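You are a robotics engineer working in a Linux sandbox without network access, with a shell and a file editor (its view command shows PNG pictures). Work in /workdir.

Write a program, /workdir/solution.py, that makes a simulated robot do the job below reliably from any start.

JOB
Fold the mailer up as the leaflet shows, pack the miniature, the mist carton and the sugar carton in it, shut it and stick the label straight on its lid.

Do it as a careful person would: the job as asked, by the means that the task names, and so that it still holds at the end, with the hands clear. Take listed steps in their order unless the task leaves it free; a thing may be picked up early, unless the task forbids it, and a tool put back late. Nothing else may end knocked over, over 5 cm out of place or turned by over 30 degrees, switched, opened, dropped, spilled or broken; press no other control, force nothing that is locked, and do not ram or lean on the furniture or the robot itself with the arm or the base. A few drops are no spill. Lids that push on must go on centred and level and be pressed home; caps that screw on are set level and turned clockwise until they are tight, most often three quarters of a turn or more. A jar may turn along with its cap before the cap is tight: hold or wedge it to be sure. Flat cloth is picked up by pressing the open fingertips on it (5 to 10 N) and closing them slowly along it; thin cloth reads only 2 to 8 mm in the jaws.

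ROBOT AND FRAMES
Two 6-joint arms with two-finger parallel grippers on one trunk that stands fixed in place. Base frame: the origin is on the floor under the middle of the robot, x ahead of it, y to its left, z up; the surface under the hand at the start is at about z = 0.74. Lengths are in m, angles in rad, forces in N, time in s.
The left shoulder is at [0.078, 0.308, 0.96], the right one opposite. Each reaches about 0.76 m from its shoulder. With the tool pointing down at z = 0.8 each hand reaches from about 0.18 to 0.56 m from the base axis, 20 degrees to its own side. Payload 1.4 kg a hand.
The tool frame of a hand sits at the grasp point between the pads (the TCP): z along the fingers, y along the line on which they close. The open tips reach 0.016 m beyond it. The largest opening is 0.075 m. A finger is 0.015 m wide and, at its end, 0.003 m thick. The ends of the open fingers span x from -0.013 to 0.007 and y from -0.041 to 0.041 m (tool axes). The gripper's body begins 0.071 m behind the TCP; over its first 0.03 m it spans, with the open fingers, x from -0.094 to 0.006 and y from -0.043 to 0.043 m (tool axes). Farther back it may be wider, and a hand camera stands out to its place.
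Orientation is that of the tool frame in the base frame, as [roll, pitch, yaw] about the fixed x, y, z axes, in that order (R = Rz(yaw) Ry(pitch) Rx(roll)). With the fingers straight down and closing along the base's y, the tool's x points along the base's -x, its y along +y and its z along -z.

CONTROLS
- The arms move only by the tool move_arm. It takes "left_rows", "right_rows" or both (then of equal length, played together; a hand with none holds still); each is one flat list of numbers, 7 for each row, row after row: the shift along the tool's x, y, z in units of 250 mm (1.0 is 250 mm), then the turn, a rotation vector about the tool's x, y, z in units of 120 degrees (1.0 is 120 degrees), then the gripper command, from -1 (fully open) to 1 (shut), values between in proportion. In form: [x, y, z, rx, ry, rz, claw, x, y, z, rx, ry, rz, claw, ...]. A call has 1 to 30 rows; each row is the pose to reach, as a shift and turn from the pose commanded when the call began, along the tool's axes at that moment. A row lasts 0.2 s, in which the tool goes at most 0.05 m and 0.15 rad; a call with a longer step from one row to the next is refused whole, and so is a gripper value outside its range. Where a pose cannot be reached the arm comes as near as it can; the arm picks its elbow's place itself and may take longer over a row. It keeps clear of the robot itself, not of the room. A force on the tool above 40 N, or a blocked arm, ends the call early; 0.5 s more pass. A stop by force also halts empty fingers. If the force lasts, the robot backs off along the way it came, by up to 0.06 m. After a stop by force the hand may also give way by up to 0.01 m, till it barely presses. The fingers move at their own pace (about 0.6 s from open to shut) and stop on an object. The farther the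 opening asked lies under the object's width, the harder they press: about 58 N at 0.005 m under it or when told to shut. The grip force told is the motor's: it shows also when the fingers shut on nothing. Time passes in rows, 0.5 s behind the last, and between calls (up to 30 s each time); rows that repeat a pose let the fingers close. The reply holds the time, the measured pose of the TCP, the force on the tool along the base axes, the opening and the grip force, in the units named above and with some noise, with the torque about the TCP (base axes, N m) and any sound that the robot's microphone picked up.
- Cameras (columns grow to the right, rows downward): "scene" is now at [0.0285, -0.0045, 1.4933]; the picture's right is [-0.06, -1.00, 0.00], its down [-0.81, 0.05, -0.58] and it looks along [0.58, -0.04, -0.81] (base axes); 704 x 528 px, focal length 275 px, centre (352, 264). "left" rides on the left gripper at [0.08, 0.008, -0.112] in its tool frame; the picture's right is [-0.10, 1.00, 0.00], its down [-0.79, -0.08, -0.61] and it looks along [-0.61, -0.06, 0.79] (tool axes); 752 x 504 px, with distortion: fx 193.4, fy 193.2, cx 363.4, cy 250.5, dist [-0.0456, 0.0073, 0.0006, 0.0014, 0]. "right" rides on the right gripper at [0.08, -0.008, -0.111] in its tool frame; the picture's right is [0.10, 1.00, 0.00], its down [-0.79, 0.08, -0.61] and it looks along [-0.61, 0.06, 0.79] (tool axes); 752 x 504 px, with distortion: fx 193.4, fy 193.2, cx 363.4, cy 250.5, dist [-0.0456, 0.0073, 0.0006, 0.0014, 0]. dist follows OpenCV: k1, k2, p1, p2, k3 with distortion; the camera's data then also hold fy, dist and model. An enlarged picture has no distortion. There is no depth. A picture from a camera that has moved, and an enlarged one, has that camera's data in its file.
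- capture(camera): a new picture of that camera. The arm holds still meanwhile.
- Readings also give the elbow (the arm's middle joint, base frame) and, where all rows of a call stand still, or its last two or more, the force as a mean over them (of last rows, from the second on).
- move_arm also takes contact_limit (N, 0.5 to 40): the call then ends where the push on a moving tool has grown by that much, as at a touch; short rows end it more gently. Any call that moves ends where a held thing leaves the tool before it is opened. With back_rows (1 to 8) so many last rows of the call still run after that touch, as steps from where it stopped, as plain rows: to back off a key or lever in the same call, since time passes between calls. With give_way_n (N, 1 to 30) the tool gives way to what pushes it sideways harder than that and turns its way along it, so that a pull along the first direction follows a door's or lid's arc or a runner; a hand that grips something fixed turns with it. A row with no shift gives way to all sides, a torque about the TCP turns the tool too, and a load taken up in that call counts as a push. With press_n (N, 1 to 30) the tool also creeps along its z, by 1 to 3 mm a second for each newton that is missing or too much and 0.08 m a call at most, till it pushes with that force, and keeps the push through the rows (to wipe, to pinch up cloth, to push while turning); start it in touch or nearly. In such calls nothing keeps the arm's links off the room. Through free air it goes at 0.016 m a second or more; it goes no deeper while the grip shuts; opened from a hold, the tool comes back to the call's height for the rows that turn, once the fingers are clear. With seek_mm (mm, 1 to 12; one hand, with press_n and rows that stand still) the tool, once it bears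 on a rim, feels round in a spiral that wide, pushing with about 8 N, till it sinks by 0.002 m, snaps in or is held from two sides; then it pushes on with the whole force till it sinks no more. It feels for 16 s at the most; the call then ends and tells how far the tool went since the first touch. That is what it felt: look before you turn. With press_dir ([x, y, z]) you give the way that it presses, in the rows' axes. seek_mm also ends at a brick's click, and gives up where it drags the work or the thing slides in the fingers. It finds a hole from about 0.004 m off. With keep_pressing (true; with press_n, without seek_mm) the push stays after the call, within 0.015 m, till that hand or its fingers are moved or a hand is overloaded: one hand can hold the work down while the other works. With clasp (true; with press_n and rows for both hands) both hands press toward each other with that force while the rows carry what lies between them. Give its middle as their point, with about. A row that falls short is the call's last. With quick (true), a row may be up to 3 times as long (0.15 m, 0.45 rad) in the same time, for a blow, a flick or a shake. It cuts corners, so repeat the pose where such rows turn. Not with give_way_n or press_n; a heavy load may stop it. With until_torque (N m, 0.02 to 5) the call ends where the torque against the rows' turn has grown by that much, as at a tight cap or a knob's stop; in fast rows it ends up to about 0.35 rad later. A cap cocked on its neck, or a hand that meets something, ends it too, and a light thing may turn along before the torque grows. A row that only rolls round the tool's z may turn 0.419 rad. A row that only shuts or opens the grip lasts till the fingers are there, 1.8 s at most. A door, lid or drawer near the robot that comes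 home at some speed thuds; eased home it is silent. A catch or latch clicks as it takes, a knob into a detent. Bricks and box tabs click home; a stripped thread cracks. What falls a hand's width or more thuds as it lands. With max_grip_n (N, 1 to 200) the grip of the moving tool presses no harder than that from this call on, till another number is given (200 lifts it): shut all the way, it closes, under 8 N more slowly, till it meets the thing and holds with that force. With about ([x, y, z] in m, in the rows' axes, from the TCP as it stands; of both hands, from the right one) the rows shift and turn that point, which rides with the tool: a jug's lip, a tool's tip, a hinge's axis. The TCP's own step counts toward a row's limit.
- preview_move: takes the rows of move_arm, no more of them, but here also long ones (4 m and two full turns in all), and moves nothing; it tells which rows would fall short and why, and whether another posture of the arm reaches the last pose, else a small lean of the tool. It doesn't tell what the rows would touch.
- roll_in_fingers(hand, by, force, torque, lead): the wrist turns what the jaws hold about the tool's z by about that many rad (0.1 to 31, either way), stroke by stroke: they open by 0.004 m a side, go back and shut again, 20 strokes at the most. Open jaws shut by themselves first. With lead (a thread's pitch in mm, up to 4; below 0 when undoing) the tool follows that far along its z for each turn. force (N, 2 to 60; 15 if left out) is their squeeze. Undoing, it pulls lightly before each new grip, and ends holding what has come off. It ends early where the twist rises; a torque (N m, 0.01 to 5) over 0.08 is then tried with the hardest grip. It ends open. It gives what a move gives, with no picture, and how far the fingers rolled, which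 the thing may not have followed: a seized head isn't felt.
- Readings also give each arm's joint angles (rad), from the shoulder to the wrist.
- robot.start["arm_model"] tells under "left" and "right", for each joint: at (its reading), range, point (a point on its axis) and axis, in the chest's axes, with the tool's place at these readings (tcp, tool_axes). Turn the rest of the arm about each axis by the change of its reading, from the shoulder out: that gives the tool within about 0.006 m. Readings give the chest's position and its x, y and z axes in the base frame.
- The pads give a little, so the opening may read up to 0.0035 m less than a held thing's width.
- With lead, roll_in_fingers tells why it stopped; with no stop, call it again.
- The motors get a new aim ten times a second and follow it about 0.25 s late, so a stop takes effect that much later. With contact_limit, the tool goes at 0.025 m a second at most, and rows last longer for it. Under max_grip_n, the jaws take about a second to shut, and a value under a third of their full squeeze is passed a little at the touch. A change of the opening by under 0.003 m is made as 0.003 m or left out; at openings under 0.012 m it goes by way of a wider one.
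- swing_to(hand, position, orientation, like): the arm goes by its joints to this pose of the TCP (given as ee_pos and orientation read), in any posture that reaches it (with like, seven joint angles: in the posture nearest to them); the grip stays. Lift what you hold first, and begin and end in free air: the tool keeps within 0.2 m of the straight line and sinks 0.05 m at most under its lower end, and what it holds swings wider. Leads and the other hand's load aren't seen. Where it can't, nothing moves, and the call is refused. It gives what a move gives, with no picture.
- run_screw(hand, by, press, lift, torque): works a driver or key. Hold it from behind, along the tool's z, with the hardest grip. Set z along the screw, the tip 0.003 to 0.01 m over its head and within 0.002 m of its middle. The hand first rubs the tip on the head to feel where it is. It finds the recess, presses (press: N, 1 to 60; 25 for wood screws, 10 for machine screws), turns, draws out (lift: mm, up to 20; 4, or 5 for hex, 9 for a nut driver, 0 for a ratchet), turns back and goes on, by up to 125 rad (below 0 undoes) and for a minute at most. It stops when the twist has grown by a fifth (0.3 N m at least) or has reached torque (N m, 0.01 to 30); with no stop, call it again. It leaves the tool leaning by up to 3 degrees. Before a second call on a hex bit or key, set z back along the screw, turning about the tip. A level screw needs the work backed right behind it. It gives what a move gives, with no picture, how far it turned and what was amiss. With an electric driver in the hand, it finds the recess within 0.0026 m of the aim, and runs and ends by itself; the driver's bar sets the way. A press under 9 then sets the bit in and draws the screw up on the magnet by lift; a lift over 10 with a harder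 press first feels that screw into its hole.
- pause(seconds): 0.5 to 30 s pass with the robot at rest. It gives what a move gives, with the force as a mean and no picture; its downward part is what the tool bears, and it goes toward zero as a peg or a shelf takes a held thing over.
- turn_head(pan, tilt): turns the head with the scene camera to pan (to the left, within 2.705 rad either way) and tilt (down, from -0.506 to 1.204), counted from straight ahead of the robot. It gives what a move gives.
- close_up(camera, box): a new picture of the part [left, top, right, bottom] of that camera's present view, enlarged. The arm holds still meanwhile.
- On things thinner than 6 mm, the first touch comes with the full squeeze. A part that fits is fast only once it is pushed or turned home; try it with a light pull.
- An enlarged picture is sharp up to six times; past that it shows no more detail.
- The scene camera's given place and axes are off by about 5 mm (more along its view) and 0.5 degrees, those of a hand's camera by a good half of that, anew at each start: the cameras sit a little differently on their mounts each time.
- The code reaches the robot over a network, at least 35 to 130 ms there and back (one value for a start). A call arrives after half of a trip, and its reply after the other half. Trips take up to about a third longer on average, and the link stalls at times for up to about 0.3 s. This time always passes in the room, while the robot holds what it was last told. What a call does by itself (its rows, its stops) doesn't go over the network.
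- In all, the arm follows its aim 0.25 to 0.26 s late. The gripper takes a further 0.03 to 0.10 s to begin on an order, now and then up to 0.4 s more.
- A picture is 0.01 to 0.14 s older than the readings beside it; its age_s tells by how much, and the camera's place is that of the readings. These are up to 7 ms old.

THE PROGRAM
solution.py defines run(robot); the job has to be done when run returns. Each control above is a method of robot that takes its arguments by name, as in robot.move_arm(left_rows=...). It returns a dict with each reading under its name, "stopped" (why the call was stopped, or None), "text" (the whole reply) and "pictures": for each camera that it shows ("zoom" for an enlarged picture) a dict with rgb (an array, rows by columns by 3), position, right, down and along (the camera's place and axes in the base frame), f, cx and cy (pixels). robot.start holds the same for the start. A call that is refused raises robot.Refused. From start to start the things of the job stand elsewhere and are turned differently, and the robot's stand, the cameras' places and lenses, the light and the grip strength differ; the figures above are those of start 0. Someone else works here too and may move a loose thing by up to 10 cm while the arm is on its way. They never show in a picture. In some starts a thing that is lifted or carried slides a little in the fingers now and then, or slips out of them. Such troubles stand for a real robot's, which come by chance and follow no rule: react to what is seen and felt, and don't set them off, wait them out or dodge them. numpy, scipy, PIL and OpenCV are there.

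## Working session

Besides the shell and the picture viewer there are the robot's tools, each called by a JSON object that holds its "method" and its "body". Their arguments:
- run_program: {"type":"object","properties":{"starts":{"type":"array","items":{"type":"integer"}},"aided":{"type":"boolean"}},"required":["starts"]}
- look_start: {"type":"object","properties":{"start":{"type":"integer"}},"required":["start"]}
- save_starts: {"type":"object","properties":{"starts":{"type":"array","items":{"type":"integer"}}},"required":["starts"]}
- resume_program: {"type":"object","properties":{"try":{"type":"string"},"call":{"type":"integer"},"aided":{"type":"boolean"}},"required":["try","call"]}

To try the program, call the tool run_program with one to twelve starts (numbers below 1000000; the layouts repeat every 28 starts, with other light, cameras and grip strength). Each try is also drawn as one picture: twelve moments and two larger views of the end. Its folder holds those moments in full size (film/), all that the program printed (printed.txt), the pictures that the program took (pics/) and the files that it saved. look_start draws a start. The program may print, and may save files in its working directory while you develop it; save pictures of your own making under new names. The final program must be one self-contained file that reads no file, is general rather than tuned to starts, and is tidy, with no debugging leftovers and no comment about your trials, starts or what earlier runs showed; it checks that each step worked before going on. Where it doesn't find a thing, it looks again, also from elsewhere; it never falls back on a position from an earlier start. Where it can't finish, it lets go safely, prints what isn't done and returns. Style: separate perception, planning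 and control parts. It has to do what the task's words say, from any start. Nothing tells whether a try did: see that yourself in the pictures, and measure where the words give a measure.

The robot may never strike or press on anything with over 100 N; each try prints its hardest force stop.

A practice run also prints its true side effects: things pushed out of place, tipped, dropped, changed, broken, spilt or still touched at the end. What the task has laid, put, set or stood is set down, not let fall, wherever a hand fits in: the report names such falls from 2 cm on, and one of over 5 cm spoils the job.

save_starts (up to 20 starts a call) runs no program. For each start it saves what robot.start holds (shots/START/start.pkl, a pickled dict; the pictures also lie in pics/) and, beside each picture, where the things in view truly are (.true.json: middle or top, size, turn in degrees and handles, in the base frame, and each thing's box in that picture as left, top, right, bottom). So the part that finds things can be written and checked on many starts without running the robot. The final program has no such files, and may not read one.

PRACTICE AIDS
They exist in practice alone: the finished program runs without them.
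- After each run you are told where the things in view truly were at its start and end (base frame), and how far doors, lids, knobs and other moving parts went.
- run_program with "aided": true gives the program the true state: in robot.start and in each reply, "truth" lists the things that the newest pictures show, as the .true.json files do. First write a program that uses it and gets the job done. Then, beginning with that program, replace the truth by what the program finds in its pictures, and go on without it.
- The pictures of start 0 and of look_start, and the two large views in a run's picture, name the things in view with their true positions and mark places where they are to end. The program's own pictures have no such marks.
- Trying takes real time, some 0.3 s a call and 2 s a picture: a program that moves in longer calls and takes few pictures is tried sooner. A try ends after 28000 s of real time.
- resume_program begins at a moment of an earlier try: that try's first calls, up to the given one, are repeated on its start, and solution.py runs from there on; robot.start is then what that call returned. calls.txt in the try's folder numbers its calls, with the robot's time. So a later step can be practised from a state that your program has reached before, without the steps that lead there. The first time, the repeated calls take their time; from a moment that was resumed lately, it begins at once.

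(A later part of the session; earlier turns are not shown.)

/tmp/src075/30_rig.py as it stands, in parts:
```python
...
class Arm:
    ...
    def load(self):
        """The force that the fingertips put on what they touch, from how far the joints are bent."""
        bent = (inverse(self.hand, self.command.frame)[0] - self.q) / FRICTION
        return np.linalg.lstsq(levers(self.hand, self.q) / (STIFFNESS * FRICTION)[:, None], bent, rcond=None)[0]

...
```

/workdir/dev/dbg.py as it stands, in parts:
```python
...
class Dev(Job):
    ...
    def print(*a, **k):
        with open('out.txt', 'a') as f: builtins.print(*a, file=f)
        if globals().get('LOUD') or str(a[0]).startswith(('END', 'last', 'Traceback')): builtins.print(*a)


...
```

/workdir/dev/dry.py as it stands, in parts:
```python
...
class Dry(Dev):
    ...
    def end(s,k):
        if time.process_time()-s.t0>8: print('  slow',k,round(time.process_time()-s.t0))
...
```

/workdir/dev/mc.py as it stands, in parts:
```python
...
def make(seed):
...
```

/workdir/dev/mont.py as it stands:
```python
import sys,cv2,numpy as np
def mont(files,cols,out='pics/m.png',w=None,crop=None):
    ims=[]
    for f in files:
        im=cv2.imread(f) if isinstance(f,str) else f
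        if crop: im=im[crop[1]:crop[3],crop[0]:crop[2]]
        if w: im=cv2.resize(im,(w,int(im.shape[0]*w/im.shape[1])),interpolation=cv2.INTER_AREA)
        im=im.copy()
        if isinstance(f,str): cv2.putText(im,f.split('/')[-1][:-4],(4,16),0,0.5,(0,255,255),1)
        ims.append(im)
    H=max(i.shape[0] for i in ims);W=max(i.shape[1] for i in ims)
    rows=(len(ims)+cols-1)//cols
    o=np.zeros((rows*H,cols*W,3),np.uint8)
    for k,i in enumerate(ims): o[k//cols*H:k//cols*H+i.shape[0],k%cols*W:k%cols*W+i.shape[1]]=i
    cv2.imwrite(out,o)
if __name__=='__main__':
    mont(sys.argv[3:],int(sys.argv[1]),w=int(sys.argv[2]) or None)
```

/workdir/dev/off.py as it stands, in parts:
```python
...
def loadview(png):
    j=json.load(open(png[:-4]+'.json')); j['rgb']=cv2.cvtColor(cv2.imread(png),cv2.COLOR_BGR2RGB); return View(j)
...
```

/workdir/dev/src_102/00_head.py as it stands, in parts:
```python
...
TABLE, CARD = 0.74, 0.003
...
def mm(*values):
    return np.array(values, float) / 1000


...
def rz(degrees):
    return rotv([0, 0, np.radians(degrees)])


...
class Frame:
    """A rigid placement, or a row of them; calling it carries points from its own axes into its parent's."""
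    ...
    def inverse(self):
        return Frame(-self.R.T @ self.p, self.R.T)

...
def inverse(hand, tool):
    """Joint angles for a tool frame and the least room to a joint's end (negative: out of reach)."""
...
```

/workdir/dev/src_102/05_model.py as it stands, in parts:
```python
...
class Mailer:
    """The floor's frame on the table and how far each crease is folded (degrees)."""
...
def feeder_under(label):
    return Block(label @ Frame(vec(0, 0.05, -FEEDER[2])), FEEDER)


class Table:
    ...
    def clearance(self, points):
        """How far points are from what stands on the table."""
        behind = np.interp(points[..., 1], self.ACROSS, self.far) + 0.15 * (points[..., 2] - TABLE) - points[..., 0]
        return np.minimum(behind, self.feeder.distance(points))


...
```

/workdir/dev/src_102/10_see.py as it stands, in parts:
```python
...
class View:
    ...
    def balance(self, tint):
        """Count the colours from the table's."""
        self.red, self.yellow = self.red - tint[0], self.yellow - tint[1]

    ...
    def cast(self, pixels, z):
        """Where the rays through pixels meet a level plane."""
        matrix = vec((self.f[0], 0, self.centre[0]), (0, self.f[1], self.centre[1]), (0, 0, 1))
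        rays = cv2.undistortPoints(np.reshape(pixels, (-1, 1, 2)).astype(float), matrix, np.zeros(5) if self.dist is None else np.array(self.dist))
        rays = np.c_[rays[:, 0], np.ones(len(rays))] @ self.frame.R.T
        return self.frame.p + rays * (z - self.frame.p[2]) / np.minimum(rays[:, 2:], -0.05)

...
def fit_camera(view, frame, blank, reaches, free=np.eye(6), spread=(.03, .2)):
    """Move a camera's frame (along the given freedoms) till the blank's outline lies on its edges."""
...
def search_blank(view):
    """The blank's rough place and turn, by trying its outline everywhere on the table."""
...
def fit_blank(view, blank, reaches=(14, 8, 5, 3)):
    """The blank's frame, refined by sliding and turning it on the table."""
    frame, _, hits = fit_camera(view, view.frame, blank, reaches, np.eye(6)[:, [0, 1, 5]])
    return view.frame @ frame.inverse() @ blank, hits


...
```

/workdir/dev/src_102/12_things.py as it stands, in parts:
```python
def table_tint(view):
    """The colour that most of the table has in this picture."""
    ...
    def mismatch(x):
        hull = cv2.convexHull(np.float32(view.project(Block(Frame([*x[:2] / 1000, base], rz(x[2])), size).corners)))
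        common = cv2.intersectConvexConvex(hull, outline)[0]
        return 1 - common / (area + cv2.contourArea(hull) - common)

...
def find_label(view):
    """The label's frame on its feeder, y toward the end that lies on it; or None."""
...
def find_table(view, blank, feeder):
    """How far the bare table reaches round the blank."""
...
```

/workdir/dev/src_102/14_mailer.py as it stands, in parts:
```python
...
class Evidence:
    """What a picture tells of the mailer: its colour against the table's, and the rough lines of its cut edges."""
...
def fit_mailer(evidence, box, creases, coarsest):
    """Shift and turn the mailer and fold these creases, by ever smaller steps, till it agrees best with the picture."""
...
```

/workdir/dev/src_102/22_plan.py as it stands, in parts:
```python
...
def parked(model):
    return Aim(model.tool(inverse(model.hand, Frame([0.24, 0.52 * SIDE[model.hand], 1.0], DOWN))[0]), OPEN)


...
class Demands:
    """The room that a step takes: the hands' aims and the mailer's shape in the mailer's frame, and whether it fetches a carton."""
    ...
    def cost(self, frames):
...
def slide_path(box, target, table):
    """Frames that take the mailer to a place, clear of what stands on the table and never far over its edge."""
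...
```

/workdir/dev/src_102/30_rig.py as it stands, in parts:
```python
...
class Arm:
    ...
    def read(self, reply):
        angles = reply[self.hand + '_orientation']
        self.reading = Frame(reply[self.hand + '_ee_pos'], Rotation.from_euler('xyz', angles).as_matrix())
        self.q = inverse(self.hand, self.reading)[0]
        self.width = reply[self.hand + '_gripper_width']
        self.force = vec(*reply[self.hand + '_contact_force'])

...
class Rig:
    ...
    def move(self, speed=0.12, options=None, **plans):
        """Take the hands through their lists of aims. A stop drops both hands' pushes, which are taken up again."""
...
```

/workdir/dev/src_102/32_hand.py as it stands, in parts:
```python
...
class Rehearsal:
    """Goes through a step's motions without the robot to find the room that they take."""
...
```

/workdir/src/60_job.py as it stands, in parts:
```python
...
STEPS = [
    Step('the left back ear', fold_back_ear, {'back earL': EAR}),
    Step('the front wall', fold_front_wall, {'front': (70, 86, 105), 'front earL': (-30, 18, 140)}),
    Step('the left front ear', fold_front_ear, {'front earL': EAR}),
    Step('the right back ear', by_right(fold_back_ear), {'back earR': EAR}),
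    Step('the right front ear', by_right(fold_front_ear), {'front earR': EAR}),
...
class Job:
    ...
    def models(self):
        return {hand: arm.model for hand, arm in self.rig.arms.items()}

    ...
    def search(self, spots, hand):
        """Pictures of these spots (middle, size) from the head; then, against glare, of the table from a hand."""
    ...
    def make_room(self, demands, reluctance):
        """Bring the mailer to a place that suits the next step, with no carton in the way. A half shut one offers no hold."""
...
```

View /workdir/pics/m.png

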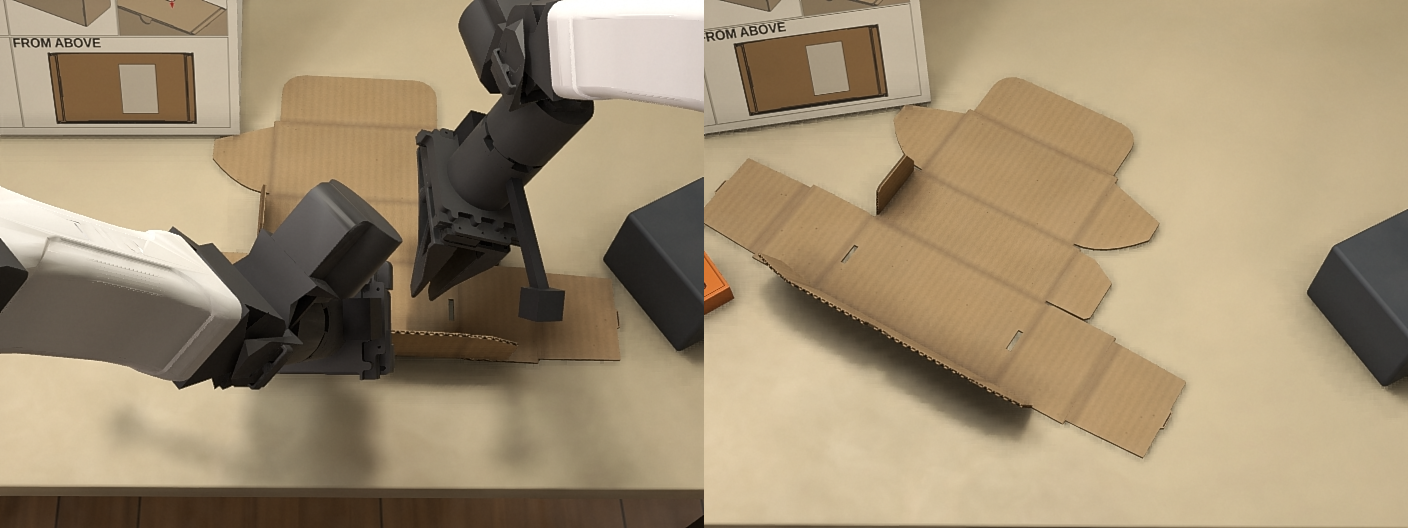

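```bash
cd /workdir && sed -n 136,366p src/40_fold.py
```

```text
def stand_side_up(hand, holder, lift):
    """The holder tips the mailer up so that the fingers get under the side's flat strip. Gives whether they have raised it."""
    job, held, outer = hand.job, holder.aim, 'outer' + hand.side
    hand.reach(under_side(255, 50))
    holder.go(held.eased, held.eased.shifted(lift / 1000 * UP), speed=0.06)
    hand.job.note('raised', holder)
    hand.go(under_side(255, 8))
    hand.go(under_side(215, 8), under_side(212, 30), speed=0.05)
    holder.go(held.eased, held, speed=0.06)
    job.observe(**{outer: 15})
    if job.box.stands_open or job.back_angle() > 82:
        hand.go(*(behind_side(a) for a in steps(15, 90, 8)), speed=0.08)
        hand.job.note('90', hand)
        if not job.lies_flat(outer):
            return True
        hand.go(*(behind_side(a).eased for a in steps(90, 15, 15)))
    hand.go(under_side(255, 30), under_side(255, 50), speed=0.06)
    job.observe(**{outer: 0})
    return False


def roll_side(hand, holder):
    """Roll the inner wall over the ears, push its foot out and draw it down. Gives whether its tab has clicked."""
    hand.go(*(over_side(a) for a in steps(0, 150, 15)), speed=0.05)
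    clicks, hand.rig.brace = hand.clicks, holder.name
    hand.go(inside_side(25, 6, -2), speed=0.03)
    hand.job.note('inside', hand)
    if np.linalg.norm(hand.lag) > 0.028:
        raise Trouble('the side has got away from the fingers')
    hand.job.box = hand.job.box.folded(**{panel + hand.side: 90 for panel in ('outer', 'top', 'inner')})
    for force in (15, 16, 16, 17, 17, 18):
        hand.go(inside_side(25, force, 10 - force), speed=0.03)
        hand.job.note(f'out {force}', hand, holder)
        hand.go(inside_side(22, force, force - 4), speed=0.03)
        hand.job.note('down', hand, holder)
        hand.go(inside_side(22, 3), speed=0.03)
        if hand.clicks > clicks:
            break
    hand.go(inside_side(22, 0), speed=0.03)
    hand.rig.brace = None
    return hand.clicks > clicks


def leave_side(hand):
    hand.go(astride_side(20, 36, y=-10), speed=0.06)
    hand.go(astride_side(20, 90, y=-25))
    hand.park()


def seat_side(hand):
    """Press a side wall home whose tab has not been heard."""
    hold_by_side(hand)
    hand.lift_off()


def fold_first_side(hand, holder):
    """The back wall stands only while the holder has its ear; it is raised anew if that slips in the jaws."""
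    for attempt in range(ATTEMPTS):
        hold_front_wall(hand)
        if attempt:
            release_ear(holder)
        hand.job.observe(front=90)
        raise_back_wall(holder, hand.job.back_angle())
        hand.go(on_front_wall(), on_front_wall(width=40), speed=0.06)
        hand.go(on_front_wall(90, 40))
        hand.job.observe(back=90)
        if not attempt:
            bend_lid_back(hand)
        hand.job.observe(lid=-25)
        if stand_side_up(hand, holder, 42):
            break
    else:
        raise Trouble('the ear slips in the jaws')
    clicked = roll_side(hand, holder)
    release_ear(holder)
    holder.park()
    leave_side(hand)
    if not clicked:
        seat_side(hand)


def fold_second_side(hand, holder):
    for _ in range(ATTEMPTS):
        holder.hover(astride_side(24, 90, y=-25))
        holder.go(astride_side(24, 36, y=-15))
        holder.go(astride_side(0, 36, y=-15), astride_side(0, 36, y=-15), astride_side(0, 36, -10 * UP, y=-15), speed=0.05, max_grip_n=200)
        if stand_side_up(hand, holder, 35):
            break
        holder.go(holder.aim.eased, speed=0.06)
        leave_side(holder)
    else:
        raise Trouble('the side wall slips in the jaws')
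    clicked = roll_side(hand, holder)
    leave_side(hand)
    holder.go(holder.aim.eased, speed=0.06)
    leave_side(holder)
    if not clicked:
        seat_side(hand)


def grip_box(hand):
    hand.hover(on_box_front(30, 45))
    hand.go(on_box_front(30))
    hand.go(on_box_front(10), on_box_front(), on_box_front(), on_box_front(down=10), speed=0.06, max_grip_n=200)
    hand.job.observe()


def release_box(hand):
    hand.go(on_box_front(), on_box_front(24), speed=0.06)
    hand.go(on_box_front(24, 45))


def fold_wing(hand, holder):
    grip_box(holder)
    lid = hand.job.box.angles['lid']
    start = behind_wing(0, lid, 12, 0)
    hand.reach(start.shifted(mm(45, 0, 40)))
    hand.go(start)
    hand.go(*(behind_wing(a, np.interp(a, (0, 45), (lid, -8))) for a in steps(0, 172, 10)), speed=0.07)
    hand.job.note(172, hand)
    hand.wait(4)
    hand.go(*(behind_wing(a, -12, 4, 0) for a in steps(172, 80, 15)), speed=0.08)
    hand.go(hand.aim.shifted(mm(50, 0, 20)))
    hand.job.box = hand.job.box.folded(**{'wing' + hand.side: 100})
    hand.park()
    release_box(holder)


def fold_flap(hand, holder):
    grip_box(holder)
    lid = hand.job.box.angles['lid']
    hand.reach(on_flap(0, lid, 60, 60, -lid))
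    hand.go(on_flap(0, lid, 60, 0, -lid))
    hand.go(on_flap(10, -10, 30), on_flap(10, -10), on_flap(10, -10), speed=0.06)
    hand.go(*(on_flap(a, np.interp(a, (10, 100), (-10, -28))) for a in steps(10, 100, 8)), speed=0.08)
    hand.job.note('folded', hand)
    hand.wait(4)
    hand.go(*(on_flap(a, -22) for a in steps(100, 58, 10)), on_flap(58, -22, 40), on_flap(58, -22, 40, 60))
    hand.job.box = hand.job.box.folded(flap=55)
    hand.park()
    release_box(holder)


def hold_by_side(hand):
    """Hold the box down by the top of its side wall, out of the way of the lid's wing."""
    for x in (86.5, 83.5, 80.5):
        hand.hover(on_side_top(x, 30))
        hand.go(on_side_top(x, 6), speed=0.06)
        hand.settle()
        hand.go(on_side_top(x, 0, 3), speed=0.04)
        for force in (7, 13, 20):
            hand.go(on_side_top(x, 0, force), speed=0.04)
            hand.job.note(f'side top {force}', hand)
            if hand.lag[2] > 0.014:
                break
        else:
            hand.rig.brace = hand.name
            return
        hand.go(on_side_top(x + 30, 0, force), on_side_top(x + 30), on_side_top(x + 30, 30), speed=0.06)
    raise Trouble('the fingers slip off the side wall')


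def shut_lid(hand, holder):
    """Fold the flap in, bring it down behind the front wall with the jaws astride it and the lid, and press the lid home."""
    hold_by_side(holder)
    hand.job.observe()
    lid, flap = hand.job.box.angles['lid'], max(hand.job.box.angles['flap'], 45)
    start = over_flap(lid, flap, 12)
    hand.reach(start.shifted(mm(30, 0, 40)))
    hand.go(start)
    way = [over_flap(max(lid, a), b) for a, b in ((lid, flap), (0, 68), (15, 80), (25, 95), (28, 106)) if b >= flap]
    way += [over_flap(a, 115, width=52) for a in np.linspace(np.clip(lid, 30, 40), 62, 5)]
    hand.follow(way, 4)
    hand.job.note('tucked', hand)
    if np.linalg.norm(hand.lag) > 0.018:
        raise Trouble('the flap does not go in')
    hand.go(on_lid(63, 22, 54, 5, 2.5), speed=0.04)
    hand.job.note('astride', hand)
    hand.go(on_lid(64, 12, 57, 6), on_lid(67, 5, 66, 6), speed=0.04)
    hand.job.note('67', hand)
    holder.lift_off()
    holder.go(on_side_top(120, 30), speed=0.06)
    hand.follow([on_lid(lid, 5, 68, 7) for lid in (76, 83, 90)], 5)
    hand.go(on_lid(90, 5, 68, 12), on_lid(90, 5, 68, 18), speed=0.04)
    hand.job.note('home', hand)
    hand.lift_off()


def move_by_wall(job, target):
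    """Take the open box by its front wall and draw it toward another place."""
    def reaches():
        path = slide_path(job.box, target, job.table)
        return path, [stroke_length(hand.arm.model, on_box_front().of(hand.name), path, job.table) for hand in job.hands]

    index = int(np.argmax(reaches()[1]))
    hand = job.hands[index]
    grip_box(hand)
    path, lengths = reaches()
    count = max(int(lengths[index]), 1)
    hand.within(Frame()).go(*(on_box_front(down=1).of(hand.name).carried(path[k]) for k in range(count)), speed=0.06)
    job.box = Mailer(path[count - 1], job.box.angles)
    job.note(f'drawn {count}/{len(path.p)} to {job.box.frame.p[:2].round(3)} {job.box.frame.yaw:.0f}')
    release_box(hand)


def slide(job, target):
    """Drag the mailer toward another place with both hands pressing on it."""
    here, path = job.box.frame, slide_path(job.box, target, job.table)
    obstacles = {hand: job.obstacles(hand) for hand in HANDS}
    found = slide_grip(obstacles, touches(job.box, False), path) or slide_grip(obstacles, touches(job.box, True), path)
    if found is None:
        raise Trouble('the hands cannot get at the mailer to move it')
    grip, count = found
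    for hand in job.hands:
        hand.hover(grip[hand.name].of(hand.name).shifted(0.02 * UP))
    if np.linalg.norm(job.box.frame.p - here.p) < 0.008:
        plans = {}
        for hand, touch in grip.items():
            aims = [touch.carried(path[k]) for k in range(count)]
            drags = [DRAG * (b.tips - a.tips) / max(np.linalg.norm(b.tips - a.tips), 0.003) for a, b in zip(aims, aims[1:])]
            plans[hand] = [aims[0].shifted(0.006 * UP), aims[0], aims[0].pushing(-WEIGHT * UP), aims[0].pushing(drags[0] - WEIGHT * UP)]
            plans[hand] += [aim.pushing(drag - WEIGHT * UP) for aim, drag in zip(aims[1:], drags)]
        job.rig.move(0.04, **{hand: plan[:3] for hand, plan in plans.items()})
        job.rig.move(0.025, **{hand: plan[3:] for hand, plan in plans.items()})
        arms = job.rig.arms
        for _ in range(2):
            job.rig.move(0.025, **{hand: [arm.aim.pushing(arm.aim.push + np.clip(arm.lacking, -2, 2) * (1, 1, 0))] for hand, arm in arms.items()})
        job.box = Mailer(path[count - 1], job.box.angles)
        job.rig.move(0.06, **{hand: [arm.aim.pushing(-WEIGHT * UP), arm.aim.eased, arm.aim.eased.shifted(0.025 * UP)] for hand, arm in arms.items()})
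        job.note(f'slid {count}/{len(path.p)} to {job.box.frame.p[:2].round(3)} {job.box.frame.yaw:.0f}')
```

```bash
cd /workdir && cat > /tmp/t20c.py <<'E'
exec(open('/workdir/dev/off.py').read())
s=20
d=f'/workdir/runs/102_start{s}/pics/'
fs=sorted(glob.glob(d+'*_zoom.png'),key=lambda f:int(os.path.basename(f).split('_')[0]))
sc=sorted(glob.glob(d+'*_scene.png'))
blank,score=search_blank(loadview(sc[-1] if len(sc)<3 else sc[1]))
v=loadview(fs[0]); blank=fit_blank(v,blank)[0]
E=fit_camera(v, v.frame, blank, (3, 2), spread=(.005, .01))[0] @ v.frame.inverse()
v0=v=loadview(fs[1]); v.frame=E@v.frame; tint=table_tint(v); v.balance(tint)
label=find_label(v)
t=find_table(v,blank,feeder_under(label))
print('front',t.front)
boxes=[]
for n in (9,187,219,246):
    v=loadview(d+f'{n:03d}_zoom.png'); v.frame=E@v.frame; v.balance(tint)
    ev=Evidence(v,t,[]); c=v.cast(v.size/2,TABLE+0.04)[0]
    best=max((fit_mailer(ev,Mailer(Frame([c[0],c[1],TABLE],rz(y))@Frame(mm(0,-50,0))),[],32) for y in range(-180,180,20)),key=ev.score)
    print(n,best.frame.p.round(3),round(best.frame.yaw),round(ev.mismatch(best),3), t.clearance(best.points).min().round(3)); boxes.append(best)
pickle.dump(([(b.frame.p,b.frame.R) for b in boxes],t.front,t.left,t.far,(label.p,label.R)),open('/tmp/s20.pkl','wb'))
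for b in boxes[:-1]:
    path=slide_path(b,boxes[-1].frame,t)
    pts=Mailer(Frame()).points
    for k in range(len(path.p)): print('  ',path.p[k].round(3),round(path[k].yaw),(1000*t.clearance(path[k](pts)).min()).round(),(1000*t.clearance(path[k](pts[::4])).min()).round())
    print()
E
python3 /tmp/t20c.py
```

```text
front 0.27000000000000013
9 [ 0.503 -0.193  0.74 ] 142 0.016 0.053
187 [ 0.459 -0.133  0.74 ] -152 0.02 -0.007
219 [ 0.456 -0.07   0.74 ] -118 0.036 0.033
246 [ 0.406 -0.094  0.74 ] -92 0.035 0.043
   [ 0.503 -0.193  0.74 ] 142 53.0 76.0
   [ 0.5  -0.19  0.74] 146 54.0 70.0
   [ 0.496 -0.186  0.74 ] 150 58.0 63.0
   [ 0.492 -0.183  0.74 ] 154 51.0 56.0
   [ 0.488 -0.181  0.74 ] 158 44.0 51.0
   [ 0.484 -0.178  0.74 ] 163 39.0 45.0
   [ 0.48  -0.176  0.74 ] 167 35.0 40.0
   [ 0.476 -0.174  0.74 ] 171 32.0 35.0
   [ 0.472 -0.17   0.74 ] 175 31.0 33.0
   [ 0.468 -0.166  0.74 ] 180 37.0 37.0
   [ 0.464 -0.161  0.74 ] -176 45.0 46.0
   [ 0.459 -0.157  0.74 ] -172 52.0 52.0
   [ 0.455 -0.153  0.74 ] -168 57.0 58.0
   [ 0.451 -0.149  0.74 ] -164 60.0 60.0
   [ 0.447 -0.146  0.74 ] -159 61.0 61.0
   [ 0.443 -0.143  0.74 ] -155 30.0 30.0
   [ 0.439 -0.14   0.74 ] -151 15.0 18.0
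   [ 0.436 -0.137  0.74 ] -147 20.0 25.0
   [ 0.432 -0.135  0.74 ] -143 23.0 23.0
   [ 0.429 -0.133  0.74 ] -138 21.0 32.0
   [ 0.426 -0.131  0.74 ] -134 24.0 33.0
   [ 0.423 -0.129  0.74 ] -130 37.0 47.0
   [ 0.42  -0.127  0.74 ] -126 52.0 61.0
   [ 0.417 -0.124  0.74 ] -122 67.0 76.0
   [ 0.415 -0.12   0.74 ] -117 82.0 91.0
   [ 0.413 -0.115  0.74 ] -113 99.0 107.0
   [ 0.411 -0.111  0.74 ] -109 95.0 123.0
   [ 0.409 -0.106  0.74 ] -105 74.0 108.0
   [ 0.408 -0.102  0.74 ] -101 33.0 68.0
   [ 0.407 -0.098  0.74 ] -96 41.0 59.0
   [ 0.406 -0.094  0.74 ] -92 43.0 43.0

   [ 0.459 -0.133  0.74 ] -152 -7.0 -7.0
   [ 0.443 -0.13   0.74 ] -148 9.0 14.0
   [ 0.427 -0.127  0.74 ] -145 23.0 23.0
   [ 0.411 -0.124  0.74 ] -141 33.0 43.0
   [ 0.396 -0.121  0.74 ] -138 45.0 55.0
   [ 0.389 -0.119  0.74 ] -134 60.0 70.0
   [ 0.385 -0.116  0.74 ] -131 72.0 82.0
   [ 0.382 -0.114  0.74 ] -127 85.0 95.0
   [ 0.378 -0.111  0.74 ] -124 99.0 108.0
   [ 0.375 -0.109  0.74 ] -120 113.0 122.0
   [ 0.372 -0.107  0.74 ] -117 127.0 136.0
   [ 0.369 -0.105  0.74 ] -113 142.0 150.0
   [ 0.367 -0.103  0.74 ] -110 131.0 165.0
   [ 0.367 -0.101  0.74 ] -106 114.0 145.0
   [ 0.377 -0.099  0.74 ] -103 66.0 104.0
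   [ 0.386 -0.098  0.74 ] -99 57.0 92.0
   [ 0.396 -0.096  0.74 ] -96 53.0 64.0
   [ 0.406 -0.094  0.74 ] -92 43.0 43.0

   [ 0.456 -0.07   0.74 ] -118 33.0 38.0
   [ 0.45  -0.072  0.74 ] -115 21.0 44.0
   [ 0.444 -0.075  0.74 ] -112 9.0 34.0
   [ 0.439 -0.078  0.74 ] -109 -1.0 25.0
   [ 0.433 -0.08   0.74 ] -106 -1.0 34.0
   [ 0.427 -0.083  0.74 ] -103 9.0 44.0
   [ 0.422 -0.086  0.74 ] -101 19.0 42.0
   [ 0.417 -0.088  0.74 ] -98 29.0 40.0
   [ 0.411 -0.091  0.74 ] -95 36.0 36.0
   [ 0.406 -0.094  0.74 ] -92 43.0 43.0
```

```bash
cd /workdir && cat dev/mc.py dev/mc.sh; sed -n 55,125p src/05_model.py
```

```text
"""Monte Carlo of the planner: mc.py first last [v]"""
import os; os.environ['OMP_NUM_THREADS']=os.environ['OPENBLAS_NUM_THREADS']='1'
SRC=os.environ.get('SRC','/workdir/src')
_t=open('/workdir/dev/off.py').read().replace('/workdir/src',SRC); exec(_t)
exec(open('/workdir/dev/dry.py').read().split('\n',1)[1].split('def drag_carton')[0])
import io,contextlib
cv2.setNumThreads(1)
RUNS="083_start140 083_start141 080_start58 080_start59 087_start144 087_start33 087_start174 076_start7 097_start288 087_start177 080_start10 097_start291 083_start152 083_start153 087_start154 080_start15 087_start156 097_start297 087_start186 087_start187".split()
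def first(r): return job(r,min(int(f.split('state')[-1][:-4]) for f in glob.glob(f'/workdir/runs/{r}/state*.pkl')))
def fits(j,c,name,gap):
    pts=np.vstack([j.box.points]+[o.points for n,o in j.cartons.items() if n!=name]); pts=pts[pts[:,2]<TABLE+0.03]
    return c.distance(pts*(1,1,0)+TABLE*UP).min()>gap and j.table.inside(c.corners).min()>-0.015 and j.table.clearance(c.corners).min()>0.012
def where(): return [f'{f.name}:{f.lineno}' for f in traceback.extract_stack() if '/4' in f.filename]
class World(Fake):
    def preview_move(s,**k):
        for h in HANDS:
            if h+'_rows' in k:
                for i,r in enumerate(np.reshape(k[h+'_rows'],(-1,7))):
                    F=s.F[h]@Frame(r[:3]*.25,rotv(r[3:6]*np.radians(120)))
                    if F.p[0]<0.36 and body_room(s.zero,F,s.w[h])<s.margin: return {'text':f'{h} hand would fall short: row {i+1} body'}
        return {'text':''}
    def move_arm(s,**k):
        r=Fake.move_arm(s,**k); j=s.j
        P={h:np.vstack(j.models[h].parts(j.rig.arms[h].goal,s.w[h])[1:]) for h in HANDS}
        for h in HANDS:
            if h+'_rows' in k:
                if j.table.clearance(P[h]).min()<-0.001 and j.step!=14: j.warn.add(f'hit{j.step}'); print('   HIT',h,where(),round(j.table.clearance(P[h]).min(),3),P[h][j.table.clearance(P[h]).argmin()],[round(float(j.table.clearance(p).min()),3) for p in j.models[h].parts(j.rig.arms[h].goal,s.w[h])])
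                for n,c in j.cartons.items():
                    if n!=j.busy and c.distance(P[h]).min()<-0.002: j.warn.add(f'knock{j.step}'); print('   KNOCK',n,h,where(),round(c.distance(P[h]).min(),3),P[h][c.distance(P[h]).argmin()],c.distance(P[h]).argmin())
        return r
class MC(Dry):
    busy=None
    def note(s,t,*h):
        if h: return
        if t and t.startswith(('slid','drawn')):
            s.box=Mailer(s.box.frame@flat(*s.rng.normal(0,([.007,.005,2.5] if int(t.split()[1].split('/')[0])>6 else [.003,.003,1.2]) if t[0]=='s' else [.003,.003,1.5]),0),s.box.angles); s.slides+=1
            for n,c in s.cartons.items():
                if c.distance(s.box.points).min()<-0.002: s.warn.add(f'shove{s.step}')
        if t and t.startswith('aside'): s.asides+=1
        Dry.note(s,t,*h)
    def begin(s,k):
        if k!=s.step and k: s.box=Mailer(s.box.frame@flat(*s.rng.normal(0,[.003,.003,2] if k not in (8,9,10) else [0,0,0]),0),s.box.angles)
        s.step=k
    def locate(s,n): s.busy=s.busy if n in s.cartons and s.dragging else n; return s.cartons[n]
    dragging=False
    def disturb(s,n):
        if n==s.victim:
            s.victim=None; c=s.cartons[n]
            for _ in range(50):
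                a=s.rng.uniform(0,360); d=Block(Frame(s.rng.uniform(.05,.1)*vec(cos(a),sin(a),0))@c.frame@Frame(R=rz(s.rng.uniform(-20,20))),c.size)
                if fits(s,d,n,0.004): s.cartons[n]=d; print('DISTURB',n,d.frame.p,round(d.frame.yaw)); return True
    def locate_from_hand(s,n,hand):
        s.busy=n
        if not s.disturb(n): s.rig.robot.r.block=s.cartons[n].size[1]
        return s.cartons[n]
def choose_drag(*a,real=choose_drag):
    global LAST; LAST=real(*a); return LAST
def drag_carton(job,name,real=drag_carton):
    c=job.cartons[name]; job.busy=name; job.dragging=True
    try: real(job,name)
    finally: job.dragging=False
    job.drags+=1; print('drag',name,LAST[0] if len(LAST)>2 else '',LAST[-1],LAST[-2].frame.R[:,2].round(2))
    if not job.disturb(name):
        job.cartons[name]=d=Block(Frame(LAST[-1]*job.rng.uniform(.75,1))@c.frame@Frame(R=rz(job.rng.normal(0,8))),c.size)
        for _ in range(40):
            if d.distance(job.box.points).min()>0: break
            job.box=Mailer(Frame(0.004*unit(LAST[-1]))@job.box.frame,job.box.angles); job.warn.add('pushed')
Hand.lag=np.zeros(3)
lies_in=lid_is_down=lambda *a:True
label_offset=lambda *a:Frame()
Rig.settle=lambda *a,**k:None
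def _done(self,job):
    ok=job.laid==self.carton; job.laid=None
    if ok: job.packed.append(self.carton)
    job.stand_back(); return ok
Packing.done=_done
def _do(self,job,do=Step.do): job.did=False; do(self,job); job.did=self
def _sdone(self,job):
    if job.did is self: job.box=job.box.folded(**self.usual); return True
    job.box=Mailer(job.box.frame,job.shapes[job.step].angles); job.recognised=True; return False
Step.do=_do; Step.done=Shutting.done=_sdone
Labelling.done=lambda self,job: job.laid=='label'
def _init(self,*a):
    Exception.__init__(self,*a)
    if os.environ.get('TB'): print('   AT',where())
Trouble.__init__=_init
class _E:
    def misfit(s,c): return 0
Rig.hand_view=lambda s,h:(None,Frame())
sight_blank=lambda *a:_E()
def _refit(s,sights): s.count=len(sights)
Arm.refit=_refit
def make(seed):
    rng=np.random.default_rng(seed); np.random.seed(seed); U=rng.uniform
    w=World(); w.zero=ArmModel('left'); w.margin=U(-0.004,0.009); j=MC(w); w.j=j; j.rng=rng; j.warn=set(); j.slides=j.asides=j.drags=0; j.did=None
    s=first(RUNS[seed//2%20]); m=first(RUNS[rng.integers(20)])
    for k in ('tint','label','table','box','cartons'): setattr(j,k,getattr(s,k))
    for h in HANDS: j.rig.arms[h].model.x=m.models[h].x; j.rig.arms[h].restart(j.rig.arms[h].command)
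    for n,c in j.cartons.items(): c.size=CARTONS[n]
    while seed%2:
        f=U(.2,.32); j.label=flat(f+U(.06,.29),U(-.49,-.31),U(-120,-55),0.815)
        j.table=Table(f,U(.42,.63),np.where(Table.ACROSS>U(-.02,.2),f+U(.35,.42),f+.62),feeder_under(j.label)); j.cartons={}
        yaw=U(-135,-60) if U()<.7 else U(-180,180)
        for _ in range(100):
            j.box=Mailer(flat(f+U(.05,.21),U(-.2,.03),yaw))
            if j.table.clearance(j.box.points).min()>0.01 and j.table.inside(j.box.corners).min()>-0.08 and j.box.frame.p[0]>0.255: break
        else: continue
        for n in CARTONS:
            for _ in range(300):
                c=Block(flat(f+U(.02,.33),U(.09,.42) if U()<.9 else U(-.04,.09),U(0,180)),CARTONS[n])
                if fits(j,c,n,0.02): j.cartons[n]=c; break
        if len(j.cartons)==3: break
    j.victim=list(CARTONS)[rng.integers(3)] if U()<.7 else None
    j.tilt,j.skew=max(product((40,33,26),(22,11,0)),key=lambda way:min(0.5,*(ease(j.models['right'],aim,j.label,None) for aim in label_stroke(*way))))
    j.shapes=[Mailer(Frame())]
    for st in STEPS: j.shapes.append(j.shapes[-1].folded(**st.usual))
    return j
def one(seed,verbose=False):
    buf=io.StringIO(); t=time.process_time(); end='ok'
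    with contextlib.redirect_stdout(sys.stdout if verbose else buf):
        j=make(seed); f=lambda F:f'{F.p[0]:.2f},{F.p[1]:.2f},{F.yaw:.0f}'
        print('front %.2f left %.2f'%(j.table.front,j.table.left),np.interp([-.1,0,.1,.2,.4],j.table.ACROSS,j.table.far).round(2),'box',f(j.box.frame),'label',f(j.label),*[f(c.frame) for c in j.cartons.values()],'margin %.3f'%j.rig.robot.r.margin)
        try:
            for h in j.hands:
                j.calibrate(h.within(Frame()))
                if h.arm.count<6: j.warn.add(f'stations{h.arm.count}')
            j.work()
        except Trouble as e: end=f'FAIL@{j.step} {e}'
        except Exception: end='CRASH '+traceback.format_exc()[-300:].replace('\n','|')
    tr=[l.split(': ',1)[1][:45] for l in buf.getvalue().split('\n') if ': ' in l and not l.startswith(' ')]
    print(seed,end[:330 if end[0]=='C' else 70],f's{j.slides} a{j.asides} d{j.drags} cpu{time.process_time()-t:.0f}',*sorted(j.warn),*(f'[{x}]x{tr.count(x)}' for x in dict.fromkeys(tr)),flush=True); return j
if __name__=='__main__':
    a=sys.argv[1:]
    if a[0]=='v': [one(int(s),True) for s in a[1:]]
    elif a[0]=='l': [one(int(s)) for s in a[1:]]
    else: [one(s) for s in range(*map(int,a))]
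# mc.sh first last
cd /workdir; A=$1; B=$2; M=$(( (A+B)/2 ))
timeout 570 python3 dev/mc.py $A $M > /tmp/mc0.txt 2>&1 & timeout 570 python3 dev/mc.py $M $B > /tmp/mc1.txt 2>&1; wait
sh dev/mcs.sh
    def __init__(self, frame, angles=None):
        self.frame, self.angles = frame, {**dict.fromkeys(list(PANELS)[1:], 0.), **(angles or {})}
        self.places = {'floor': frame}

    def folded(self, **angles):
        return Mailer(self.frame, {**self.angles, **angles})

    @property
    def shut(self):
        return self.angles['lid'] > 75

    @property
    def stands_open(self):
        return self.angles['innerL'] > 60 and not self.shut

    @property
    def loose(self):
        """The creases that nothing holds at a known angle."""
        if self.angles['innerL'] > 60:
            return [] if self.shut else ['lid'] + [name for name in ('flap', 'wingL', 'wingR') if self.angles[name] > 20]
        return [name for name, angle in self.angles.items() if max(angle, self.angles.get(PANELS[name][0], 0)) > 20]

    def place(self, name):
        """What carries a panel from the flat blank's axes to where it is."""
        if name not in self.places:
            parent, crease, way, _ = PANELS[name]
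            turn = rotv(np.radians(self.angles[name]) * vec(way[1], -way[0], 0))
            self.places[name] = self.place(parent) @ Frame(crease - turn @ crease, turn)
        return self.places[name]

    def outline(self, name):
        return self.place(name)(PANELS[name][3])

    @property
    def corners(self):
        return np.vstack([self.outline(name) for name in PANELS])

    @property
    def points(self):
        return np.vstack([self.place(name)(points) for name, points in PANEL_POINTS.items()])


CARTONS = {'miniature': mm(98, 48, 20), 'mist carton': mm(98, 30, 17), 'sugar carton': mm(70, 50, 16)}
LABEL, FEEDER = mm(48, 66, 0), mm(120, 118, 75)


class Block:
    """A box that stands level; its frame lies in the middle of its foot."""

    def __init__(self, frame, size):
        self.frame, self.size = frame, np.array(size, float)

    @property
    def corners(self):
        return self.frame(lattice((-0.5, -0.5, 0), (0.5, 0.5, 1), 1) * self.size)

    @property
    def points(self):
        return self.frame(lattice(self.size * (-0.5, -0.5, 0), self.size * (0.5, 0.5, 1), 0.009))

    def distance(self, points):
        """How far points are from it; negative inside."""
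        beyond = np.abs(self.frame.inverse()(points) - self.size * (0, 0, 0.5)) - self.size / 2
        beyond[..., 2] = points[..., 2] - self.frame.p[2] - self.size[2]
        return np.linalg.norm(np.maximum(beyond, 0), axis=-1) + np.minimum(beyond.max(-1), 0)


def feeder_under(label):
    return Block(label @ Frame(vec(0, 0.05, -FEEDER[2])), FEEDER)
```

```bash
cd /workdir && grep -h -A3 "slid " runs/098_start3*/out.txt | cut -c1-150 | head -24; python3 - <<'E'
exec(open('/workdir/dev/off.py').read())
m=Mailer(Frame()); print(len(m.points),len(m.corners))
E
sed -n 40,54p src/05_model.py
```

```text
#176 slid 16/16 to [ 0.39 -0.04] -90
 177 park |17,18,-6
 180 park |17,18,-6
 183 obs moved 18,17,-5
#199 slid 6/6 to [ 0.39 -0.04] -90
 200 park |2,4,-2
 203 park |2,4,-2
#217 felt -0.5
--
#429 slid 6/6 to [ 0.39 -0.06] -80
 430 park |-1,6,-3
 433 park |-1,6,-3
 436 obs moved 0,5,-3
--
#124 slid 13/13 to [0.415 0.04 ] -90
 125 park |-2,3,-7
 128 park |-2,3,-7
 131 obs moved -1,4,-7
#147 slid 5/5 to [0.415 0.04 ] -90
 148 park |-1,-0,-2
 151 park |-1,-0,-2
#165 felt 1.3
--
#375 slid 11/11 to [ 0.403 -0.06 ] -80
1806 100
def filled(polygon, step):
    """Points all over a level polygon."""
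    border = np.float32(1000 * polygon[:, :2])
    inside = [p for p in lattice(polygon.min(0), polygon.max(0), step)
              if cv2.pointPolygonTest(border, (1000 * p[0], 1000 * p[1]), True) > -0.1]
    return np.vstack([polygon, inside])


PANELS = panel_table()
PANEL_POINTS = {name: filled(panel[3], 0.009) for name, panel in PANELS.items()}


class Mailer:
    """The floor's frame on the table and how far each crease is folded (degrees)."""
```

```bash
cd /workdir && python3 - <<'E'
import glob,re,numpy as np
R=[]
for f in sorted(glob.glob('runs/0[89]*_start*/out.txt')):
    L=open(f).read().split('\n')
    for i,l in enumerate(L):
        m=re.search(r'slid (\d+)/(\d+)',l)
        if m:
            for l2 in L[i+1:i+5]:
                k=re.search(r'obs moved (-?\d+),(-?\d+),(-?\d+)',l2)
                if k: R.append([int(m[1]),*map(int,k.groups())]); break
R=np.array(R)
for lo,hi in ((0,6),(7,9),(10,12),(13,15),(16,40)):
    r=R[(R[:,0]>=lo)&(R[:,0]<=hi)]; d=np.hypot(r[:,1],r[:,2])
    print(lo,hi,len(r),'shift',np.percentile(d,(50,90,100)).round(),'yaw',np.percentile(np.abs(r[:,3]),(50,90,100)).round(), 'mean',r[:,1:].mean(0).round(1))
E
```

```text
0 6 43 shift [21. 21. 23.] yaw [2. 3. 4.] mean [-7.  14.3  1.3]
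7 9 27 shift [ 7. 10. 24.] yaw [3. 4. 5.] mean [-1.4  4.2 -1.7]
10 12 12 shift [10. 14. 27.] yaw [ 3.  6. 14.] mean [-1.2 -2.3 -3. ]
13 15 15 shift [15. 19. 20.] yaw [ 6. 12. 18.] mean [ 6.1  2.9 -1. ]
16 40 9 shift [25. 36. 43.] yaw [12. 30. 48.] mean [ 7.2 11.7 -1. ]
```

```bash
cd /workdir && cp -r src dev/src_104 && cat > dev/ms.py <<'E'
"""slides only: ms.py first last"""
exec(open('/workdir/dev/mc.py').read().split("if __name__")[0])
def slide_grip(o,t,path,real=slide_grip):
    r=real(o,t,path)
    if r:
        pts=Mailer(Frame(),J.box.angles).points; P=path[:r[1]]
        room=J.table.clearance(P(pts)).min(1); c=P(Mailer(Frame(),J.box.angles).corners)
        trav=np.r_[0,np.cumsum(np.linalg.norm(np.diff(c,axis=0),axis=-1).max(1))]
        J.rub.append((round(1000*(room-0.08*trav).min()),round(1000*room.min())))
    return r
def go(seed):
    global J
    buf=io.StringIO(); t=time.process_time(); end='ok'
    with contextlib.redirect_stdout(buf):
        J=j=make(seed); j.rub=[]; j.step=0; y0=j.box.frame.yaw
        j.rig.move(0.2, **{hand: [parked(model)] for hand, model in j.models.items()})
        f=f'/tmp/dem{seed}.pkl'
        if os.path.exists(f):
            C=pickle.load(open(f,'rb')); real=Demands.cost; Demands.cost=lambda s,fr:C.pop(0)
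            demands=[Rehearsal(j,st,sh).demands for st,sh in zip(STEPS,j.shapes)]; Demands.cost=real
        else:
            demands=[Rehearsal(j,st,sh).demands for st,sh in zip(STEPS,j.shapes)]; pickle.dump([d.costs for d in demands],open(f,'wb'))
        try: j.make_room(demands,1.)
        except Trouble as e: end=f'FAIL {e}'
    F=j.box.frame; tr=[l.split(': ',1)[1][:30] for l in buf.getvalue().split('\n') if ': ' in l and not l.startswith(' ')]
    print(seed,end[:40],f'y{y0:.0f} s{j.slides} a{j.asides} d{j.drags} c{demands[0].cost(Frame([F.p],[F.R]))[0]-demands[0].costs.min():.1f} cpu{time.process_time()-t:.0f}','rub',*min(j.rub or [(99,99)]),*sorted(j.warn),*(f'[{x}]x{tr.count(x)}' for x in dict.fromkeys(tr)),flush=True)
for s in range(*map(int,sys.argv[1:])): go(s)
E
(timeout 560 python3 dev/ms.py 401 480 2 > /tmp/ms0.txt 2>&1 & timeout 560 python3 dev/ms.py 400 440 2 > /tmp/ms1.txt 2>&1; wait); cat /tmp/ms0.txt /tmp/ms1.txt > /tmp/ms_old.txt; cat /tmp/ms_old.txt
```

```text
401 ok y-71 s1 a1 d0 c0.0 cpu7 rub 10 23
403 ok y-80 s1 a1 d0 c0.0 cpu7 rub 31 36
405 ok y-92 s1 a1 d0 c0.0 cpu6 rub 30 30
407 ok y-80 s1 a1 d1 c0.0 cpu9 rub 122 122
409 ok y73 s2 a1 d0 c0.0 cpu9 rub 44 66
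411 ok y-94 s1 a1 d0 c0.0 cpu6 rub 57 57
413 ok y-60 s0 a1 d1 c-0.5 cpu7 rub 99 99
415 ok y-121 s1 a1 d0 c0.4 cpu6 rub 19 19
417 ok y-104 s2 a2 d0 c0.1 cpu7 rub 81 89
419 ok y-80 s1 a1 d0 c1.1 cpu6 rub 10 10
421 ok y-66 s1 a1 d0 c0.0 cpu7 rub 51 51
423 ok y-95 s0 a0 d0 c0.0 cpu5 rub 99 99
425 ok y-96 s1 a1 d0 c0.0 cpu7 rub 13 25
427 ok y-83 s1 a2 d0 c-0.0 cpu7 rub 55 55
429 ok y-73 s1 a2 d0 c0.0 cpu7 rub 3 9
431 ok y110 s3 a1 d0 c0.9 cpu9 rub 12 20
433 ok y-150 s2 a0 d0 c0.1 cpu7 rub -14 -14
435 ok y-119 s1 a1 d0 c0.8 cpu6 rub -7 17
437 ok y-59 s2 a1 d0 c0.1 cpu7 rub 41 44
439 ok y-123 s1 a1 d0 c0.0 cpu6 rub 40 47
441 ok y-78 s0 a1 d0 c0.1 cpu5 rub 99 99
443 ok y-131 s1 a2 d0 c-0.0 cpu7 rub 60 60
445 ok y-68 s1 a0 d0 c0.0 cpu6 rub 39 49
447 ok y27 s2 a0 d0 c0.0 cpu7 rub 1 33
449 ok y-122 s1 a1 d0 c0.0 cpu5 rub 20 30
451 ok y-81 s1 a1 d0 c0.1 cpu6 rub 34 43
453 ok y62 s3 a0 d0 c1.4 cpu9 rub 9 18
455 ok y-100 s1 a2 d0 c0.0 cpu6 rub 29 40
457 ok y-91 s1 a2 d0 c-0.0 cpu7 rub 34 47
459 ok y-61 s1 a2 d0 c0.1 cpu6 rub 1 12
461 ok y-64 s1 a1 d0 c0.9 cpu6 rub 14 23
463 ok y-91 s1 a1 d0 c-0.0 cpu7 rub 36 36
465 ok y-115 s1 a1 d0 c0.0 cpu6 rub 37 50
467 ok y-61 s1 a0 d0 c0.0 cpu5 rub -3 11
469 ok y-101 s2 a1 d0 c0.1 cpu6 rub 28 38
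471 ok y-74 s1 a0 d0 c-0.0 cpu5 rub 40 40
473 ok y-109 s1 a1 d0 c-0.0 cpu5 rub 24 38
475 ok y93 s2 a1 d0 c0.5 cpu8 rub -25 7
477 ok y-134 s1 a0 d0 c0.2 cpu5 rub 23 36
479 ok y-163 s1 a0 d0 c0.0 cpu5 rub 4 13
400 ok y-115 s1 a3 d0 c0.0 cpu9 rub 3 19
402 ok y-129 s1 a1 d0 c0.0 cpu7 rub 18 18
404 ok y-120 s1 a0 d0 c0.0 cpu6 rub 15 26
406 ok y-86 s0 a2 d0 c0.0 cpu5 rub 99 99
408 ok y-95 s2 a1 d0 c0.2 cpu6 rub 48 50
410 ok y-95 s0 a0 d0 c0.7 cpu5 rub 99 99
412 ok y-79 s0 a0 d0 c-0.0 cpu4 rub 99 99
414 ok y-82 s2 a1 d0 c-0.0 cpu7 rub 0 0
416 ok y-113 s1 a1 d1 c0.0 cpu10 rub 14 15
418 ok y-96 s1 a1 d0 c0.0 cpu6 rub 35 37
420 ok y-78 s1 a2 d0 c0.0 cpu6 rub 47 57
422 ok y57 s2 a1 d0 c0.0 cpu7 rub 7 29
424 ok y-156 s1 a1 d0 c0.0 cpu7 rub 34 34
426 ok y136 s2 a1 d0 c-0.0 cpu7 rub -2 3
428 ok y-101 s1 a1 d0 c0.0 cpu7 rub 76 79
430 ok y-80 s1 a0 d0 c0.0 cpu5 rub 50 50
432 ok y-88 s1 a2 d0 c0.4 cpu6 rub 10 17
434 ok y-94 s2 a1 d1 c0.0 cpu9 rub 13 22 pushed
436 ok y-90 s1 a1 d1 c0.0 cpu10 rub 44 45
438 ok y-133 s1 a2 d0 c-0.0 cpu7 rub 18 20
```

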